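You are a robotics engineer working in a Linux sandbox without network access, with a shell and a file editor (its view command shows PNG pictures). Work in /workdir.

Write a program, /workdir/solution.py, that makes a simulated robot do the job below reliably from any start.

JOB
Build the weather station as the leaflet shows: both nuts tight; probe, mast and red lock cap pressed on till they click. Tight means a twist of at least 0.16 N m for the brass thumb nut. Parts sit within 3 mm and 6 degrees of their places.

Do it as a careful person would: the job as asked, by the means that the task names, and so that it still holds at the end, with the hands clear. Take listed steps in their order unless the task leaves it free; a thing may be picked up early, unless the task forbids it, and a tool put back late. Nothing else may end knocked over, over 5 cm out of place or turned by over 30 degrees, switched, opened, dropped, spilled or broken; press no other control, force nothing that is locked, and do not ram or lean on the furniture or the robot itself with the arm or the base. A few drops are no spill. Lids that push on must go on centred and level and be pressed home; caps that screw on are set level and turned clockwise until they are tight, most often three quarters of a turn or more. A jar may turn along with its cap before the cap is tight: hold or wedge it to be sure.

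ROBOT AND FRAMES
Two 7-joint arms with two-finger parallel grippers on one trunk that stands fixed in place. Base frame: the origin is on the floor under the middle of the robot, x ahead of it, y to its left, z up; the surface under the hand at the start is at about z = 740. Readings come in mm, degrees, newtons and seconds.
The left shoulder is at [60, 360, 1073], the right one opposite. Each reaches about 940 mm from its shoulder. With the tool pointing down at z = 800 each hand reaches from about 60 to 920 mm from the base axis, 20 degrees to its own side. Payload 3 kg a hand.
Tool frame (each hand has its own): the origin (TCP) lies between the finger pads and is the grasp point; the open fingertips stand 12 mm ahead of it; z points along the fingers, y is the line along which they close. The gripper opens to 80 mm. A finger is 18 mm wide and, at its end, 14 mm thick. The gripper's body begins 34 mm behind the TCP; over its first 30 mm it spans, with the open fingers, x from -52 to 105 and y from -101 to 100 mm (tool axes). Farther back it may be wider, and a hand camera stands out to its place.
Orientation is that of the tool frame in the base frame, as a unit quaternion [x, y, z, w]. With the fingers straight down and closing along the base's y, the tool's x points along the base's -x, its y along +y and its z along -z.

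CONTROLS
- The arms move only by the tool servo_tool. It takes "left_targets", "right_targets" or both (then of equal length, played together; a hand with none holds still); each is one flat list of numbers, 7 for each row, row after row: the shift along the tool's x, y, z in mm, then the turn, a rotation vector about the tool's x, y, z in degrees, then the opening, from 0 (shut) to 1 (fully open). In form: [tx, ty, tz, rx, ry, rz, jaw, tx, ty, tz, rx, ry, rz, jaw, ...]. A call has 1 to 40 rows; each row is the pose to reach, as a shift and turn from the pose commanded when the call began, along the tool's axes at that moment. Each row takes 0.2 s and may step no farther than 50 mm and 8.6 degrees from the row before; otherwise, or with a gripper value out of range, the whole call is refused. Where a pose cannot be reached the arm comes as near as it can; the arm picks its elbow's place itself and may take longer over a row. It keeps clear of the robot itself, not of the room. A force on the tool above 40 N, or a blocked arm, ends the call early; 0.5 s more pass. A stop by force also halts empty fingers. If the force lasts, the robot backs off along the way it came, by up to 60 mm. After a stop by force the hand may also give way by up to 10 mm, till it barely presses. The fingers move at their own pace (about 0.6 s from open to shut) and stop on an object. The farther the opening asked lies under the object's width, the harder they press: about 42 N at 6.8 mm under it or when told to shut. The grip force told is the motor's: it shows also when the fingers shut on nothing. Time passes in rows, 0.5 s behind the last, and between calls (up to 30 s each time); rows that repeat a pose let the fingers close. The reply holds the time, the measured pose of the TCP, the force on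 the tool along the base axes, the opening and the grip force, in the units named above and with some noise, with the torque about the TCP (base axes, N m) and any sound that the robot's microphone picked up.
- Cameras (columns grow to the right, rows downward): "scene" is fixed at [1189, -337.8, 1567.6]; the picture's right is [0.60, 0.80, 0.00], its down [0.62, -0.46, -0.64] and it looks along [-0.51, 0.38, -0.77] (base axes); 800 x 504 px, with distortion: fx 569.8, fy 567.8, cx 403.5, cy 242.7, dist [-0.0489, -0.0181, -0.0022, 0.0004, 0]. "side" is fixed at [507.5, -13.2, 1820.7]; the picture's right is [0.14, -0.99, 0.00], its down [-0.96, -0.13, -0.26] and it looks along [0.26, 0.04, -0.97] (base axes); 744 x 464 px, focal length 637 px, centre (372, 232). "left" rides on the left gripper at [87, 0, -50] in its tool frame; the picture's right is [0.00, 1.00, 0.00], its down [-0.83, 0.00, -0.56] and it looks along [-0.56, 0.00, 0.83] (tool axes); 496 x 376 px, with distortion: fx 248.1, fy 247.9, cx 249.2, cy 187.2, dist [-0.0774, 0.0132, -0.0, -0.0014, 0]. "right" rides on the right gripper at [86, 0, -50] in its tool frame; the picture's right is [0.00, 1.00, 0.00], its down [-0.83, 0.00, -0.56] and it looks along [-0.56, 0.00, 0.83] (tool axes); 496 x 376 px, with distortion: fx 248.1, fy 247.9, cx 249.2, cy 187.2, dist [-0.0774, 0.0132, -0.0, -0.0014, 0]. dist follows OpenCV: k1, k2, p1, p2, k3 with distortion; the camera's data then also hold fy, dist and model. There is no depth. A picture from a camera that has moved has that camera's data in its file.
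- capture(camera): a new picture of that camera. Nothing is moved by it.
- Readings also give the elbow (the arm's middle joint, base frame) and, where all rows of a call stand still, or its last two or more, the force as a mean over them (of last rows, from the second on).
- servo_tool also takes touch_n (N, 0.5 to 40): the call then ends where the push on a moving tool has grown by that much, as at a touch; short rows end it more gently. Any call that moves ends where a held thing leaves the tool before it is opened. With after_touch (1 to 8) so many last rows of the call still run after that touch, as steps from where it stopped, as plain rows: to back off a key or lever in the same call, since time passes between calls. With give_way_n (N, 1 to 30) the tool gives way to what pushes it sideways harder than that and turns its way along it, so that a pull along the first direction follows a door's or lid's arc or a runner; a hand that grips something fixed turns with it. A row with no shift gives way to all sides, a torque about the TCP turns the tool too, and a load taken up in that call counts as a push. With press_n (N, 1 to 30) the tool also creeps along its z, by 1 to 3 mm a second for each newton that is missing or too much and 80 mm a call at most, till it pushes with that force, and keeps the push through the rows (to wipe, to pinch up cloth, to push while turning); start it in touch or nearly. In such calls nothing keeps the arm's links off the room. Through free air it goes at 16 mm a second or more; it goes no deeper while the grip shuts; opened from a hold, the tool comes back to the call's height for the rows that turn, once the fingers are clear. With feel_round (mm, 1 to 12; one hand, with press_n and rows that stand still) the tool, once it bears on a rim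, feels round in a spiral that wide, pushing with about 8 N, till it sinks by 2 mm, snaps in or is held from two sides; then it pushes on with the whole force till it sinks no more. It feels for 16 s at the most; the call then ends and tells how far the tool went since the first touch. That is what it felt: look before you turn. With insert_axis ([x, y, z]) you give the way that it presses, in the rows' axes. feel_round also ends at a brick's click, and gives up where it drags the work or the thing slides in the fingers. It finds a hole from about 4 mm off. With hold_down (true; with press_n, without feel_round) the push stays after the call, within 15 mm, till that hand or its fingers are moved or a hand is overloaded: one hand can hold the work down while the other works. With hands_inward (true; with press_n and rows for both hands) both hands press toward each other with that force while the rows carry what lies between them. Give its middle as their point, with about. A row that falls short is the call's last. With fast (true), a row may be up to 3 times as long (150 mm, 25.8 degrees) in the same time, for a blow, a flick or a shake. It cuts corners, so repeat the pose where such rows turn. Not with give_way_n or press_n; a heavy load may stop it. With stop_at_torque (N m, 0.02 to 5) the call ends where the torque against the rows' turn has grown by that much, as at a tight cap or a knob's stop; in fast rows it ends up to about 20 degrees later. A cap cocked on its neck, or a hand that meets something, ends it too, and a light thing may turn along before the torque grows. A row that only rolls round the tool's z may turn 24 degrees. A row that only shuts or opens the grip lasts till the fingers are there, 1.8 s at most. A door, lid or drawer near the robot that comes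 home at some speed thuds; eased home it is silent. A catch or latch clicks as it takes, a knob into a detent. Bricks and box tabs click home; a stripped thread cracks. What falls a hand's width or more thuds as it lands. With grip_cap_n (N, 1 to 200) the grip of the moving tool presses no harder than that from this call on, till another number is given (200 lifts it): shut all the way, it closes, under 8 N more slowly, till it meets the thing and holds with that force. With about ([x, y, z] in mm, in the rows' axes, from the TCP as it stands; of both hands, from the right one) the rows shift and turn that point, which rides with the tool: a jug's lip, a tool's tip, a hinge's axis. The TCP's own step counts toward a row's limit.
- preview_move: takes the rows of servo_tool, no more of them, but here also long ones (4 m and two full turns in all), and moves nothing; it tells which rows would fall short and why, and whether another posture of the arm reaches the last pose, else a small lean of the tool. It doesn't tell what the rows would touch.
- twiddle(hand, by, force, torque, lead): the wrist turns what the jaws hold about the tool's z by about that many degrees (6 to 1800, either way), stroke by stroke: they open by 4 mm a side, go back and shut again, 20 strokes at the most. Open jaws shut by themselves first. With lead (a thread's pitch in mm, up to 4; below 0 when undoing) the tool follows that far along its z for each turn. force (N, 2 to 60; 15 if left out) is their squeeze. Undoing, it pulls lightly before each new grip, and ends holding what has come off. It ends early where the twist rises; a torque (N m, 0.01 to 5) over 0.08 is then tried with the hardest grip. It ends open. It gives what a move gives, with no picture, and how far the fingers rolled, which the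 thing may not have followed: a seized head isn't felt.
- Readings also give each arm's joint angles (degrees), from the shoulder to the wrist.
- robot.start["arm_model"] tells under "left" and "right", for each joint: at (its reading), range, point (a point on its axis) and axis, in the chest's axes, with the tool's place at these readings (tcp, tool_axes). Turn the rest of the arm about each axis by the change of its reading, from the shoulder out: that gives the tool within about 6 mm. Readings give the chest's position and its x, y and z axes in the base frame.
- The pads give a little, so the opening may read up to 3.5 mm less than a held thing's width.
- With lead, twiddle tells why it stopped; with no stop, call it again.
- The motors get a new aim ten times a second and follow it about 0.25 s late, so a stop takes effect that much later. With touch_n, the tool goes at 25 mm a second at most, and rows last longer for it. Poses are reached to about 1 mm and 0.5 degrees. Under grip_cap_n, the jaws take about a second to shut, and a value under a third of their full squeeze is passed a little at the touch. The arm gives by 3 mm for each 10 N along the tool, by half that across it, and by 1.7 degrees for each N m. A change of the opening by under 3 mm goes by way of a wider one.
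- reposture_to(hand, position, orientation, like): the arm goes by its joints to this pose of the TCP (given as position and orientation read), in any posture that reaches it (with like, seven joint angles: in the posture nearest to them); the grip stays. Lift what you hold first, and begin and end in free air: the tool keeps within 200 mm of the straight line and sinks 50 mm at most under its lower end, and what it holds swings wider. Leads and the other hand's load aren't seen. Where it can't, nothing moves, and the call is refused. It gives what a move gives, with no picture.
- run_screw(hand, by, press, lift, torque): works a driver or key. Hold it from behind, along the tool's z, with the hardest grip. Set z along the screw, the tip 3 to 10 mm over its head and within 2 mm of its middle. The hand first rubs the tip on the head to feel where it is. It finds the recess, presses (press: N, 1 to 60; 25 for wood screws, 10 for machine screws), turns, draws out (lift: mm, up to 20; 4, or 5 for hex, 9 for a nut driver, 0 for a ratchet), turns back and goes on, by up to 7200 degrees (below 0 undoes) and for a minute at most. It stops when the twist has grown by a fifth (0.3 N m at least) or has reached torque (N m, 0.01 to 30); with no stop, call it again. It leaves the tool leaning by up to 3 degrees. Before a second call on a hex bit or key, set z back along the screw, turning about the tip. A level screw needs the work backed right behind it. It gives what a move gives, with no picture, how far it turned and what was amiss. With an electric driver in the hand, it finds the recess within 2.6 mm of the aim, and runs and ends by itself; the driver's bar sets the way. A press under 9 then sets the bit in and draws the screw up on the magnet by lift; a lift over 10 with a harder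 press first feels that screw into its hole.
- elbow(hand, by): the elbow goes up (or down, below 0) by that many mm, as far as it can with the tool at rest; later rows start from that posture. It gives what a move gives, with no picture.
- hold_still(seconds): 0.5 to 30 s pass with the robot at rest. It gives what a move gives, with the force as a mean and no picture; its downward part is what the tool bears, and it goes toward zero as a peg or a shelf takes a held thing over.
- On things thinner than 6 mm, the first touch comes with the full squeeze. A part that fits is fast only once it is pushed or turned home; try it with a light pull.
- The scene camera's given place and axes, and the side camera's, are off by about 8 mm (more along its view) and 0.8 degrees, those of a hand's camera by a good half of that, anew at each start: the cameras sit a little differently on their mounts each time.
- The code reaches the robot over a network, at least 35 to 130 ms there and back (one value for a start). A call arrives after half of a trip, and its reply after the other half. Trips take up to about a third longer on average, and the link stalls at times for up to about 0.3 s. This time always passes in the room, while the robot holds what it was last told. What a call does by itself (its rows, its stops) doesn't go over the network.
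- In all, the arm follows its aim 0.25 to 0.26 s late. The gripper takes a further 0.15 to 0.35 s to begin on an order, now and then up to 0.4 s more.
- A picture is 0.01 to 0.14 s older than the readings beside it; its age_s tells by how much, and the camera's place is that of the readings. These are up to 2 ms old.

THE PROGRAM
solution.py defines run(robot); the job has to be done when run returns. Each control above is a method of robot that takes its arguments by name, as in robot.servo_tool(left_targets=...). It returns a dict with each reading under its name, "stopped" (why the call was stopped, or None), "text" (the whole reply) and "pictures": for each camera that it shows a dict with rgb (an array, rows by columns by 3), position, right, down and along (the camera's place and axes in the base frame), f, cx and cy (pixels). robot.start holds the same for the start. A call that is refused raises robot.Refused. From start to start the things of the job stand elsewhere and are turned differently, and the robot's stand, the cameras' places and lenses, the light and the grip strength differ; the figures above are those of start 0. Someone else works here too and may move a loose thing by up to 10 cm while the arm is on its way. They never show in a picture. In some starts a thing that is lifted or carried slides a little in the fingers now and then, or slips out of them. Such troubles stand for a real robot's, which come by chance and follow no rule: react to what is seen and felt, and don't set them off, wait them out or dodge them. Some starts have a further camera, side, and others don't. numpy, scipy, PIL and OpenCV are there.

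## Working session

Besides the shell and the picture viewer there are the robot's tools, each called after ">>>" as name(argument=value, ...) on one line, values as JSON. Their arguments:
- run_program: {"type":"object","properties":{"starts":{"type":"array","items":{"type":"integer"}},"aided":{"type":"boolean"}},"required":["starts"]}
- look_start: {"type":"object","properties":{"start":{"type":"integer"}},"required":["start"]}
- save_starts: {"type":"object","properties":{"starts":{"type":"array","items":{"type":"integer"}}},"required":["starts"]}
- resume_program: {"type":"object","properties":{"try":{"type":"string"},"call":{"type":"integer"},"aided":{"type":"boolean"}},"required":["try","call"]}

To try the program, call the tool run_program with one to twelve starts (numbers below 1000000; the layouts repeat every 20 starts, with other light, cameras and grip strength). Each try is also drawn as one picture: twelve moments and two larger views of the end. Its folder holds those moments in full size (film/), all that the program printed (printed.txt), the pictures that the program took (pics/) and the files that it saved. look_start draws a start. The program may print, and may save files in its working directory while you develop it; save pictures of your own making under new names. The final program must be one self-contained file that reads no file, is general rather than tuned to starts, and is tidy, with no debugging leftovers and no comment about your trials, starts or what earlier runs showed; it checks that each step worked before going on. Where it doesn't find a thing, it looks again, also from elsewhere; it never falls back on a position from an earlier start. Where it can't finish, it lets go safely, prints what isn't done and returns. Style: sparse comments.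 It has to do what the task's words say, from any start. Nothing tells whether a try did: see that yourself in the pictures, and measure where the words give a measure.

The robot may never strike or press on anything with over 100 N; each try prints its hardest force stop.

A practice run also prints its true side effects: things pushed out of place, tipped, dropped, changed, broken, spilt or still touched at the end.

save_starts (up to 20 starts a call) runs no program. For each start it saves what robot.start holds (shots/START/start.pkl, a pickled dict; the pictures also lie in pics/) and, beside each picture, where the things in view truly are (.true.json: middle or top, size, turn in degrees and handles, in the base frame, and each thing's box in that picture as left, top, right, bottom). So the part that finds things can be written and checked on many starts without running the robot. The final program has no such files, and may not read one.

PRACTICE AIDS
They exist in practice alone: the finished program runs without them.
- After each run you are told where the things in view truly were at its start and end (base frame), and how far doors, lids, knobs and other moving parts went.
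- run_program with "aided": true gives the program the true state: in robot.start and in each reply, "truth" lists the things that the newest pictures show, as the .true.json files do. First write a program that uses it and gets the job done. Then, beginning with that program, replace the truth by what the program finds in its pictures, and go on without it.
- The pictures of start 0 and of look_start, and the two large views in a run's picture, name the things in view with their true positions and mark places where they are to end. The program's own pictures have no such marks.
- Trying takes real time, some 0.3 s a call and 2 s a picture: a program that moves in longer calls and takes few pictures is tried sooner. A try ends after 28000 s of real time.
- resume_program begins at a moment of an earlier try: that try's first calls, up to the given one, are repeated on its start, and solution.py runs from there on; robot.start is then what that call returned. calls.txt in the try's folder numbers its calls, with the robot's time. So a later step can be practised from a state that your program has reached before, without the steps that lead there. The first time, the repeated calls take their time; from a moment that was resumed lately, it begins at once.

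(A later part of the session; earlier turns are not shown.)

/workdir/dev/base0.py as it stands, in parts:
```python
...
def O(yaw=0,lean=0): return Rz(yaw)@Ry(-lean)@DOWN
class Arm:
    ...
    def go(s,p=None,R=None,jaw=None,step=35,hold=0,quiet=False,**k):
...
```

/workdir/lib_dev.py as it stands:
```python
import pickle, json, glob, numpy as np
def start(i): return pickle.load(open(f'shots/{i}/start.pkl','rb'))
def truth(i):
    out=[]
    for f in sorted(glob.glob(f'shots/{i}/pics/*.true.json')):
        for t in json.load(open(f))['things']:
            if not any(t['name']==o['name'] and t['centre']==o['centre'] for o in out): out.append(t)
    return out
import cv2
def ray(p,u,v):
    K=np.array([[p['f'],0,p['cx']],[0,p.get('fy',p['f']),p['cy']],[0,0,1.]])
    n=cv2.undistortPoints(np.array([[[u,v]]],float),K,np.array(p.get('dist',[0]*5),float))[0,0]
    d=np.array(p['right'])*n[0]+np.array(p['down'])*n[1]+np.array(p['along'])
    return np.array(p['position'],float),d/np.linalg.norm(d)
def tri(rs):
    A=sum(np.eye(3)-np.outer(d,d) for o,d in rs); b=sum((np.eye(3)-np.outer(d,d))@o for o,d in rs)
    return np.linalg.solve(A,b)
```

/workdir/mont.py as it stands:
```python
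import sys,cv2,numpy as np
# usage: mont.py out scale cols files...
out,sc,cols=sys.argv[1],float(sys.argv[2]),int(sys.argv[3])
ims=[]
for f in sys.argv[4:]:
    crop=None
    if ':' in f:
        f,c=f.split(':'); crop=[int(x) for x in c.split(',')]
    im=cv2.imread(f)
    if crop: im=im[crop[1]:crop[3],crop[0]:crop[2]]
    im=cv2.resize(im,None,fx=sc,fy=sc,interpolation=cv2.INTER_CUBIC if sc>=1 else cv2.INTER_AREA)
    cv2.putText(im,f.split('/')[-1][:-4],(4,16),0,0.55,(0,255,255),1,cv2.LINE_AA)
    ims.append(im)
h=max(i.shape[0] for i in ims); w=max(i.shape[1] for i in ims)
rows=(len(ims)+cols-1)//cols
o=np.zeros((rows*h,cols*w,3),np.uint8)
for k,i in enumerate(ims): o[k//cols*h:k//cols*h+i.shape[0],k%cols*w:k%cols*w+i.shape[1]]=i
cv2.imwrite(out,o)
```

```bash
cd /workdir; head -28 runs/004_start1/printed.txt | cut -c1-170; P=runs/004_start1/pics; ls $P/*right.png; python3 mont.py /tmp/a.png 1.5 2 $(ls $P/*right.png | tail -4)
```

```text
2.0 l  [560.1  70.4 999.8] err [ 0.1  0.4 -0.2] [0.11 0.   0.  ] F [-0.1  0.5  0.4] M [-0.03  0.   -0.01] op 80.2 0.1 q4 117.3  
3.1 l wait [ 560.1   70.8 1000. ] err [0.1 0.8 0. ] [0. 0. 0.] F [ 1.2 -0.1  1.1] M [ 0.01 -0.02 -0.01] op 80.2 0.1 q4 117.4  
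4.6 l wait [560.1  70.8 999.9] err [ 0.1  0.8 -0.1] [0. 0. 0.] F [0.1 0.8 0.2] M [ 0.02  0.02 -0.01] op 80.2 0.0 q4 117.4  
7.2 l wait [560.1  70.8 999.9] err [ 0.1  0.8 -0.1] [0. 0. 0.] F [ 0.2  0.2 -0.7] M [ 0.02  0.01 -0.01] op 80.2 0.0 q4 117.4  
9.1 r  [ 558.8 -200.9 1059.5] err [-1.2 -0.9 -0.5] [-0.28  0.18  0.1 ] F [-0.7 -0.5  0.1] M [ 0.06 -0.04 -0.01] op 79.9 0.0 q4 137.7  
11.4 r  [ 561.1  -90.3 1086.5] err [ 1.1 -0.3  1.5] [ 0.17 -0.08  0.14] F [-0.3 -0.2  0.1] M [-0.05 -0.06  0.03] op 79.9 0.0 q4 126.6  
13.2 l  [ 560.6   69.5 1000.1] err [ 0.6 -0.5  0.1] [ 0.04  0.11 -0.28] F [ 0.2 -0.1  0.8] M [ 0.03  0.   -0.01] op 24.2 0.1 q4 117.1  
15.0 l  [ 559.    70.2 1000.2] err [-1.   0.2  0.2] [ 0.16  0.   -0.16] F [-0.4  0.2 -0.4] M [ 0.01 -0.01  0.03] op 24.2 0.1 q4 117.5  
18.0 l  [ 560.1   70.3 1000.6] err [0.1 0.3 0.6] [0. 0. 0.] F [-0.3  0.4 -0.4] M [-0.04 -0.02  0.02] op 24.2 0.1 q4 117.4  
21.2 l  [ 560.9   69.2 1000.1] err [ 0.9 -0.8  0.1] [0.24 0.08 0.16] F [ 0.7 -0.2 -0.4] M [-0.02 -0.03 -0.02] op 79.6 0.0 q4 117.1  
24.2 l  [ 560.6   69.6 1000. ] err [ 0.6 -0.4  0. ] [ 0.11 -0.11 -0.11] F [-0.2 -0.7 -0.3] M [ 0.02 -0.02  0.02] op 79.6 0.0 q4 117.3  
26.5 r  [ 561.2 -199.4 1059.3] err [ 1.2  0.6 -0.7] [ 0.02 -0.43 -0.15] F [ 0.3  0.4 -0.8] M [-0.03 -0.01  0.  ] op 79.9 0.0 q4 137.7  
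28.5 r  [ 558.9 -299.4  999.9] err [-1.1  0.6 -0.1] [ 0.11 -0.11 -0.11] F [ 0.1  0.6 -0.3] M [-0.05 -0.03 -0.02] op 79.9 0.1 q4 133.0  
30.0 l  [699.  119.9 929.7] err [-1.  -0.1 -0.3] [0.   0.   0.23] F [-0.3  0.6  1.2] M [ 0.    0.03 -0.02] op 79.6 0.0 q4 94.6  
31.1 l wait [698.5 119.8 929. ] err [-1.5 -0.2 -1. ] [ 0.11 -0.11  0.23] F [ 0.2 -0.5  0. ] M [ 0.03 -0.01 -0.01] op 79.6 0.0 q4 94.8  
32.6 l wait [698.5 119.8 929.1] err [-1.5 -0.2 -0.9] [ 0.11 -0.11  0.23] F [-0.3  0.6  0. ] M [-0.01  0.01  0.  ] op 79.6 0.0 q4 94.8  
33.4 l  [698.5 119.8 929.1] err [-2.  -0.2 -0.9] [ 0.11 -0.11  0.23] F [-0.6  0.1 -0.1] M [ 0.01 -0.01 -0.01] op 79.6 0.0 q4 94.8  
34.1 l  [700.6 120.1 929.3] err [-0.4  0.1 -0.7] [ 0.11 -0.11  0.23] F [-0.7  0.3 -0.5] M [ 0.02 -0.01  0.06] op 79.6 0.0 q4 94.3  
34.9 l  [700.4 120.  929.3] err [-1.1  0.  -0.7] [ 0.11 -0.11  0.23] F [ 0.  -0.3  0. ] M [-0.04  0.    0.  ] op 79.6 0.1 q4 94.3  
35.6 l  [700.4 120.  929.3] err [-0.6  0.  -0.7] [ 0.11 -0.11  0.23] F [0.4 0.2 0.1] M [ 0.   -0.05  0.  ] op 79.6 0.0 q4 94.3  
36.4 l  [700.4 120.  929.3] err [-0.1  0.  -0.7] [ 0.11 -0.11  0.23] F [-0.4 -0.4  0.3] M [0.   0.01 0.  ] op 79.6 0.0 q4 94.3  
37.1 l  [700.9 120.7 930.4] err [0.4 0.2 0.4] [ 0.11 -0.11  0.23] F [-0.1 -0.8  0.2] M [0.03 0.   0.  ] op 79.6 0.0 q4 94.3  
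37.9 l  [699.9 121.4 929.3] err [-0.6  0.4 -0.7] [ 0.11 -0.11  0.23] F [ 0.2  0.1 -0.5] M [-0.02 -0.01 -0.01] op 79.6 0.1 q4 94.6  
38.6 l  [699.6 120.1 930.5] err [-0.9 -0.4  0.5] [ 0.11 -0.11  0.11] F [-0.2  0.2  0.4] M [ 0.01 -0.01  0.01] op 79.6 0.1 q4 94.5  
39.3 l  [699.3 119.6 927.6] err [-1.2 -0.9 -0.4] [ 0.11 -0.11  0.11] F [-0.5 -0.9  0.4] M [0.02 0.   0.03] op 79.6 0.2 q4 94.6  
40.1 l  [700.1 119.6 918.2] err [-0.4 -0.9  0.2] [ 0.11 -0.11  0.23] F [0.  0.1 0.5] M [ 0.    0.   -0.01] op 79.6 0.0 q4 94.6  
40.8 l  [700.  119.7 928.9] err [-0.5 -0.8  0.9] [ 0.11 -0.11  0.23] F [ 0.2 -0.5  0.4] M [ 0.02 -0.01  0.01] op 79.6 0.1 q4 94.4  
42.6 l  [785.3  80.2 919.1] err [ 0.3  0.2 -0.9] [ 0.11 -0.11  0.11] F [-0.7 -0.3 -0.9] M [ 0.01  0.   -0.04] op 79.6 0.0 q4 59.0  
runs/004_start1/pics/000_right.png
runs/004_start1/pics/008_right.png
runs/004_start1/pics/011_right.png
runs/004_start1/pics/013_right.png
runs/004_start1/pics/017_right.png
```

View /tmp/a.png

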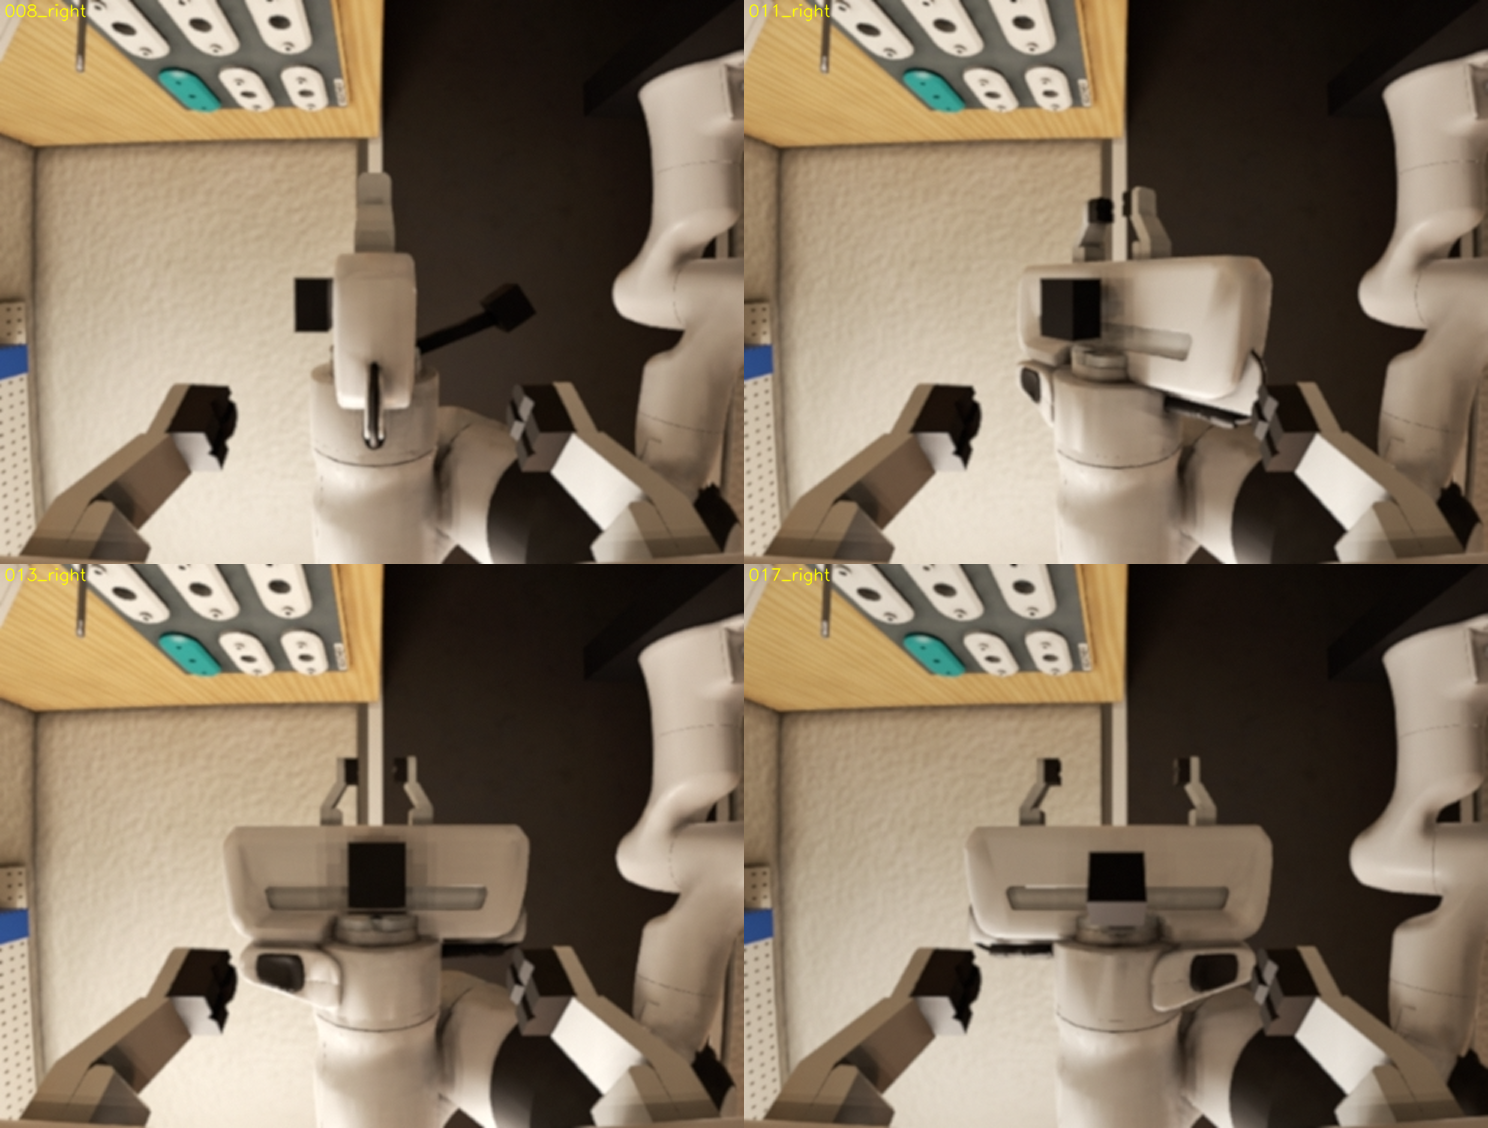

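```bash
cd /workdir; python3 -c "
from lib_dev import *
from scipy.spatial.transform import Rotation as Rot
np.set_printoptions(precision=2,suppress=True,linewidth=200)
for i in range(20):
    s=start(i); out=[]
    for h in ('left','right'):
        p=s['pictures'][h]; R=Rot.from_quat(s[h+'_orientation']).as_matrix()
        out+=[R.T@(p['position']-s[h+'_position']), (R.T@p['along'])*100, p['f'],p['cx']]
    T=truth(i)
    print(i,*out,set(t['foot_top_z'][0] for t in T if t['name']=='louvre plate'))
"
for f in runs/002_start0/pics/0[0-2]*_left.json; do python3 -c "
import json,sys; d=json.load(open('$f')); print(d['position'],d['along'],d['right'],d['age_s'])"; done
python3 -c "
from lib_dev import *
ims=[]
for i in range(20):
    im=start(i)['pictures']['right']['rgb'][130:310,130:496,::-1].copy()
    cv2.putText(im,str(i),(5,25),0,0.7,(0,255,255),2)
    ims.append(im)
cv2.imwrite('/tmp/all.png',np.vstack([np.hstack(ims[r*4:r*4+4]) for r in range(5)]))"
```

```text
0 [ 87.7  -0.5 -49.6] [-56.09  -0.02  82.79] 248.1 249.2 [ 86.7   0.3 -52. ] [-56.1    0.    82.79] 248.1 249.2 {749.0}
1 [ 86.1   0.4 -50.2] [-56.21   0.08  82.71] 248.1 249.2 [ 85.8  -0.2 -51.4] [-56.22   0.06  82.7 ] 248.1 249.2 {749.0}
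2 [ 86.1   0.4 -50.1] [-56.2    0.12  82.72] 248.1 249.2 [ 85.6   0.2 -51.4] [-56.23   0.09  82.69] 248.1 249.2 {749.0}
3 [ 86.3   0.3 -50.3] [-56.24   0.13  82.69] 248.1 249.2 [ 85.2   0.5 -51.9] [-56.22   0.14  82.7 ] 248.1 249.2 {749.0}
4 [ 85.5   0.1 -50.2] [-56.26   0.    82.67] 248.1 249.2 [ 85.8  -0.9 -51.9] [-56.26  -0.01  82.68] 248.1 249.2 {749.0}
5 [ 86.5  -0.4 -50.2] [-56.27   0.01  82.67] 248.1 249.2 [ 87.   -0.1 -51.7] [-56.27   0.04  82.67] 248.1 249.2 {749.0}
6 [ 86.3   0.3 -50.3] [-56.24  -0.03  82.69] 248.1 249.2 [ 85.4   0.2 -51.8] [-56.22   0.02  82.7 ] 248.1 249.2 {749.0}
7 [ 85.9  -0.3 -50.3] [-56.22  -0.02  82.71] 248.1 249.2 [ 87.   -0.3 -51.6] [-56.24  -0.01  82.69] 248.1 249.2 {749.0}
8 [ 86.8   0.1 -50.2] [-56.28  -0.01  82.66] 248.1 249.2 [ 86.    1.  -52.1] [-56.28   0.02  82.66] 248.1 249.2 {749.0}
9 [ 86.8  -0.3 -50.4] [-56.24   0.04  82.69] 248.1 249.2 [ 87.1   0.6 -51.8] [-56.29   0.02  82.66] 248.1 249.2 {749.0}
10 [ 86.5  -0.1 -50.1] [-56.23   0.05  82.7 ] 248.1 249.2 [ 86.4   0.6 -51.9] [-56.23   0.02  82.7 ] 248.1 249.2 {749.0}
11 [ 85.8   0.1 -50.3] [-56.27  -0.03  82.67] 248.1 249.2 [ 86.2  -0.9 -51.7] [-56.27  -0.02  82.67] 248.1 249.2 {749.0}
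12 [ 85.7   0.1 -50.4] [-56.22  -0.01  82.7 ] 248.1 249.2 [ 87.6  -0.6 -50.5] [-56.19  -0.04  82.72] 248.1 249.2 {749.0}
13 [ 87.8   0.2 -49.2] [-56.27  -0.06  82.67] 248.1 249.2 [ 85.9   0.7 -51.6] [-56.24  -0.06  82.68] 248.1 249.2 {749.0}
14 [ 85.8  -0.6 -50.2] [-56.23   0.04  82.69] 248.1 249.2 [ 87.2  -0.4 -51.9] [-56.22   0.05  82.7 ] 248.1 249.2 {749.0}
15 [ 85.9  -0.1 -50.4] [-56.2    0.02  82.71] 248.1 249.2 [ 86.3  -0.8 -51.6] [-56.19   0.04  82.72] 248.1 249.2 {749.0}
16 [ 86.2   0.5 -50.2] [-56.24  -0.09  82.69] 248.1 249.2 [ 85.5   0.2 -51.5] [-56.2   -0.1   82.71] 248.1 249.2 {749.0}
17 [ 85.8  -0.3 -50. ] [-56.07   0.09  82.8 ] 248.1 249.2 [ 86.9  -0.7 -51.4] [-56.1    0.09  82.78] 248.1 249.2 {749.0}
18 [ 85.8   0.5 -50.3] [-56.31   0.07  82.64] 248.1 249.2 [ 85.9  -0.7 -51.6] [-56.32   0.04  82.64] 248.1 249.2 {749.0}
19 [ 86.7   0.1 -50.3] [-56.23   0.13  82.69] 248.1 249.2 [ 86.4   0.6 -51.6] [-56.24   0.15  82.69] 248.1 249.2 {749.0}
[372.3, 247.2, 1062.3] [0.5609, -0.0002, -0.8279] [-0.0003, 1.0, -0.0004] 0.073
[580.9, 211.0, 849.8] [0.5606, -0.0003, -0.8281] [-0.0001, 1.0, -0.0005] 0.073
[759.6, 379.2, 848.5] [0.5606, -0.0004, -0.8281] [-0.0, 1.0, -0.0005] 0.073
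[583.0, 73.4, 837.3] [0.5608, -0.0003, -0.828] [-0.0004, 1.0, -0.0007] 0.065
[785.1, 169.5, 983.2] [0.7538, 0.0001, -0.657] [0.0001, 1.0, 0.0003] 0.075
[781.3, 117.5, 984.4] [0.758, -0.0011, -0.6523] [-0.0002, 1.0, -0.0018] 0.076
```

View /tmp/all.png

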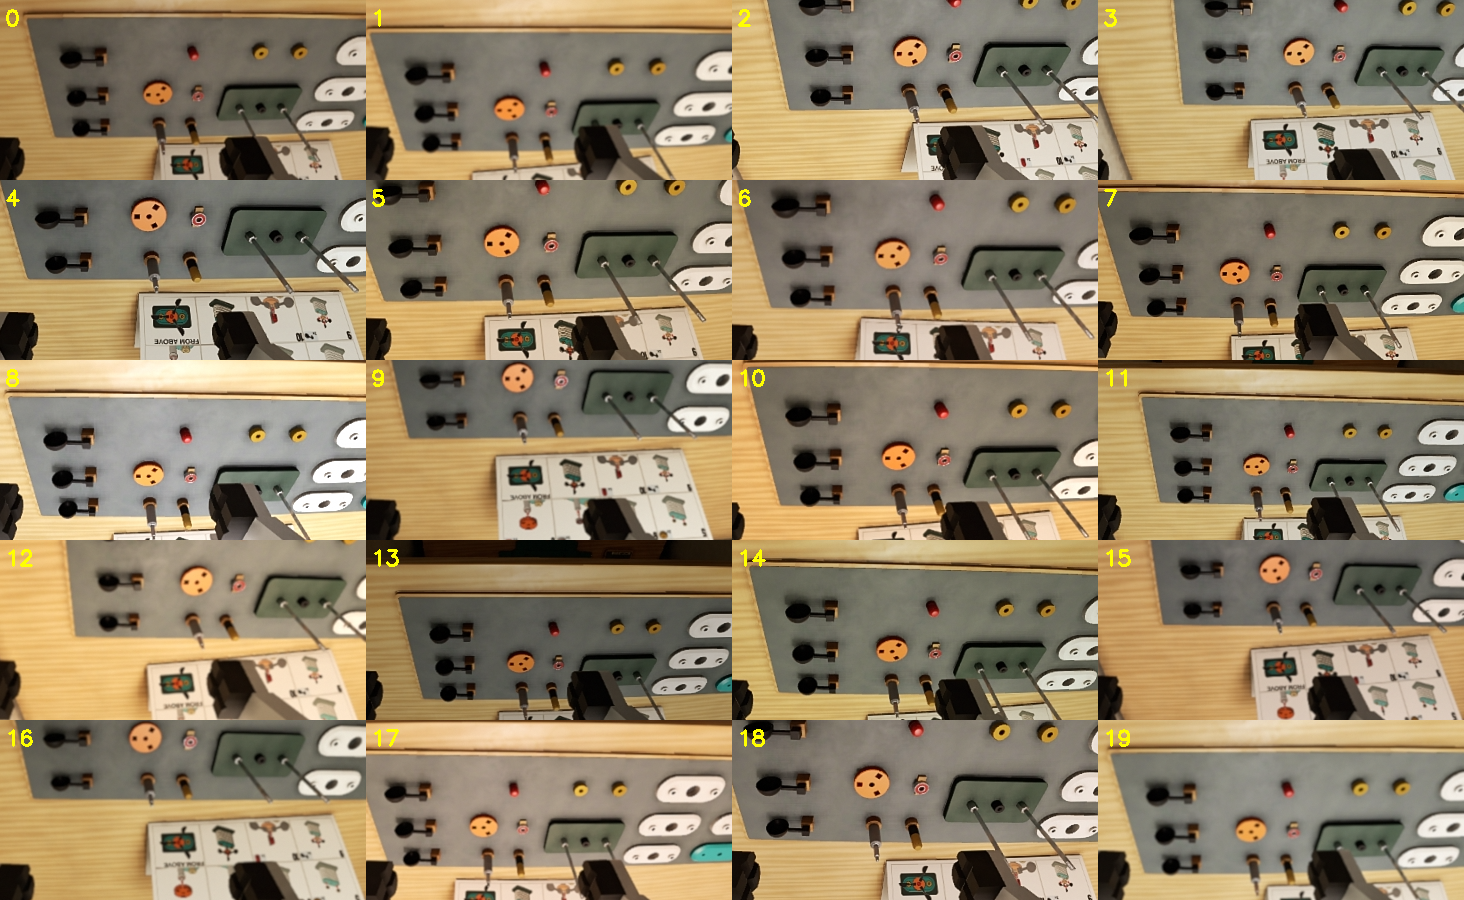

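```bash
cd /workdir; cat > dev/exp3.py <<'E'
def run(robot):
    L=Arm(robot,'left'); R=Arm(robot,'right')
    def shot(A,p,yaw,lean,safe=None):
        Q=O(yaw,lean)
        if safe: A.go([A.p[0],A.p[1],safe],quiet=True); A.go([p[0],p[1],safe],Q,quiet=True)
        A.go(p,Q,hold=3); robot.capture(camera=A.name)
    R.go([600,-230,900],O(0,0))
    shot(R,[700,-160,850],0,0)
    shot(R,[755,-170,805],0,0)
    shot(R,[761,-170,790],60,0,860)
    shot(R,[765,-86,800],80,0,860)
    shot(R,[740,-130,850],-45,0,880)
    shot(R,[790,-130,850],20,15)
    shot(R,[815,-150,840],10,25)
    shot(R,[820,-90,850],50,20)
    shot(R,[800,-120,810],0,25,860)
    shot(R,[669,-90,790],0,0,860)
    shot(R,[669,-90,785],70,20,860)
    shot(R,[679,-278,805],0,0,860)
    shot(R,[679,-278,805],90,0)
    shot(R,[679,-278,805],-90,0)
    shot(R,[660,-290,795],0,30)
    shot(R,[770,-290,805],0,25,860)
    R.go([600,-300,950],O(0,0))
    L.go([620,220,900],O(0,0))
    shot(L,[690,213,810],0,0)
    shot(L,[690,213,810],-60,0)
    shot(L,[690,213,810],60,0)
    shot(L,[758,290,860],-100,0)
    shot(L,[660,213,790],0,25)
    shot(L,[840,370,800],0,20,860)
    shot(L,[669,73,780],0,0,860)
    shot(L,[720,45,810],0,20)
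    shot(L,[755,45,820],0,35)
    L.go([700,45,850]);L.go([700,45,930])
    shot(L,[785,60,910],0,0)
    shot(L,[780,60,910],-60,0)
    shot(L,[780,70,910],-100,0)
    shot(L,[780,70,905],-20,25)
    L.go([600,250,1000],O(0,0))
E
cat dev/base0.py dev/exp3.py > solution.py
```

```text
(no output)
```

>>> run_program(starts=[0])

```text
start 0: the program ran to its end; ended at 119 s after 84 calls; force stops 0; side effects: none; picture: runs/005_start0/film.png
truly, at the start (base frame, mm): station foot middle [789.0, 39.0, 818.0], turned -90.0 degrees; louvre plate middle [668.0, 213.0, 757.0], turned -90.0 degrees; louvre plate middle [758.0, 214.0, 757.0], turned -90.0 degrees; louvre plate middle [848.0, 214.0, 757.0], turned -90.0 degrees; louvre plate middle [667.0, 378.0, 757.0], turned -90.0 degrees; louvre plate middle [757.0, 379.0, 757.0], turned -90.0 degrees; shield roof middle [847.0, 379.0, 755.0], turned -90.0 degrees; rotor bearing middle [765.0, -86.0, 758.0], turned -90.0 degrees; rotor hub middle [761.0, -161.0, 755.0], turned -90.0 degrees; wind cup middle [679.0, -291.0, 773.0], turned -90.0 degrees; wind cup middle [764.0, -291.0, 773.0], turned -90.0 degrees; wind cup middle [849.0, -290.0, 773.0], turned -90.0 degrees; humidity probe middle [845.0, -86.0, 779.0], turned -90.0 degrees; brass thumb nut middle [669.0, 73.0, 755.0], turned -90.0 degrees; brass thumb nut middle [669.0, 3.0, 755.0], turned -90.0 degrees; rotor mast middle [845.0, -151.0, 791.0], turned -90.0 degrees
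truly, at the end (base frame, mm): station foot middle [789.0, 39.0, 818.0], turned -90.0 degrees; louvre plate middle [668.0, 213.0, 757.0], turned -90.0 degrees; louvre plate middle [758.0, 214.0, 757.0], turned -90.0 degrees; louvre plate middle [848.0, 214.0, 757.0], turned -90.0 degrees; louvre plate middle [667.0, 378.0, 757.0], turned -90.0 degrees; louvre plate middle [757.0, 379.0, 757.0], turned -90.0 degrees; shield roof middle [847.0, 379.0, 755.0], turned -90.0 degrees; rotor bearing middle [765.0, -86.0, 758.0], turned -90.0 degrees; rotor hub middle [761.0, -161.0, 755.0], turned -90.0 degrees; wind cup middle [679.0, -291.0, 773.0], turned -90.0 degrees; wind cup middle [764.0, -291.0, 773.0], turned -90.0 degrees; wind cup middle [849.0, -290.0, 773.0], turned -90.0 degrees; humidity probe middle [845.0, -86.0, 779.0], turned -90.0 degrees; brass thumb nut middle [669.0, 73.0, 755.0], turned -90.0 degrees; brass thumb nut middle [669.0, 3.0, 755.0], turned -90.0 degrees; rotor mast middle [845.0, -151.0, 791.0], turned -90.0 degrees
 80.0 0.1 q4 128.9  
65.7 r  [ 769.7 -288.9  804.2] err [-0.3  1.1 -0.8] [0.06 0.04 0.25] F [-0.1 -0.2  0.2] M [ 0.01 -0.02 -0.03] op 80.0 0.0 q4 104.0  
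67.9 r  [ 599.4 -300.7  951.1] err [-0.6 -0.7  1.1] [-0.11 -0.23 -0.11] F [-1.3  0.4 -0.2] M [0.01 0.   0.  ] op 80.0 0.0 q4 127.4  
69.7 l  [618.5 221.7 897.8] err [-1.5  1.7 -2.2] [ 0.11  0.23 -0.11] F [0.3 0.4 0.3] M [0.01 0.   0.  ] op 80.0 0.1 q4 121.6  
71.7 l  [691.2 212.2 810.2] err [ 1.2 -0.8  0.2] [0. 0. 0.] F [-0.2  0.  -0.6] M [0.01 0.   0.05] op 80.0 0.1 q4 104.1  
74.7 l  [690.3 212.6 810.1] err [ 0.3 -0.4  0.1] [0.21 0.14 0.1 ] F [-0.3 -0.8 -0.1] M [-0.04 -0.02 -0.02] op 80.0 0.3 q4 103.8  
79.0 l  [690.2 213.  809.7] err [ 0.2  0.  -0.3] [-0.26 -0.02 -0.16] F [1.  0.7 0. ] M [-0.03  0.04 -0.03] op 80.0 0.0 q4 104.3  
84.5 l  [757.9 289.6 860.3] err [-0.1 -0.4  0.3] [0.25 0.06 0.02] F [-1.1  0.7  0. ] M [ 0.    0.   -0.03] op 80.0 0.0 q4 89.4  
88.5 l  [659.  214.  789.5] err [-1.   1.  -0.5] [-0.22 -0.07 -0.05] F [0.3 0.  0.3] M [ 0.02  0.   -0.01] op 80.0 0.1 q4 125.6  
93.2 l  [839.2 369.8 799.8] err [-0.8 -0.2 -0.2] [ 0.13 -0.04 -0.09] F [ 0.1 -0.6 -0.2] M [0.01 0.01 0.03] op 80.0 0.1 q4 82.9  
98.9 l  [669.3  70.9 778.6] err [ 0.3 -2.1 -1.4] [0. 0. 0.] F [ 0.6 -0.1  1.5] M [-0.01  0.01  0.02] op 80.0 0.1 q4 96.1  
100.8 l  [720.2  45.1 808.7] err [ 0.2  0.1 -1.3] [-0.04  0.08  0.23] F [-0.6  0.1  0.4] M [0.   0.   0.02] op 80.0 0.0 q4 96.2  
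102.5 l  [754.8  45.8 820.3] err [-0.2  0.8  0.3] [-0.07  0.09  0.22] F [-0.5  1.4  0. ] M [ 0.   -0.05 -0.01] op 80.0 0.1 q4 95.8  
103.8 l  [700.8  45.4 849.9] err [ 0.8  0.4 -0.1] [-0.07  0.09  0.22] F [-0.1 -0.3  0.3] M [-0.03 -0.01  0.01] op 80.0 0.1 q4 109.4  
105.0 l  [699.6  44.7 929.7] err [-0.4 -0.3 -0.3] [-0.03 -0.02  0.11] F [-0.6  0.1 -0.3] M [ 0.   -0.04 -0.03] op 80.0 0.1 q4 111.6  
107.2 l  [785.8  60.4 910.6] err [0.8 0.4 0.6] [ 0.11 -0.23 -0.11] F [-0.5 -0.6  0.9] M [-0.01  0.    0.  ] op 80.0 0.0 q4 54.8  
110.2 l  [779.6  60.1 909.8] err [-0.4  0.1 -0.2] [-0.06 -0.1  -0.  ] F [ 0.9 -0.3  0.3] M [-0.01 -0.01  0.  ] op 80.0 0.0 q4 58.3  
112.7 l  [780.1  69.9 909.8] err [ 0.1 -0.1 -0.2] [-0.09 -0.07  0.02] F [-0.4  0.  -0.7] M [ 0.01 -0.02  0.01] op 80.0 0.1 q4 60.3  
116.2 l  [780.8  70.7 905.7] err [0.8 0.7 0.7] [-0.03  0.01 -0.07] F [ 0.1  0.2 -0.7] M [ 0.   -0.02 -0.02] op 80.0 0.0 q4 91.0  
118.7 l  [ 598.8  250.2 1000.8] err [-1.2  0.2  0.8] [-0.11 -0.11  0.11] F [ 0.9  0.  -0.1] M [-0.01  0.    0.01] op 80.0 0.2 q4 123.4
```

```bash
cd /workdir; P=runs/005_start0/pics; python3 mont.py /tmp/a.png 1 4 $(ls $P/*right.png | tail -16);  python3 mont.py /tmp/b.png 1 4 $(ls $P/*left.png | tail -12)
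```

```text
(no output)
```

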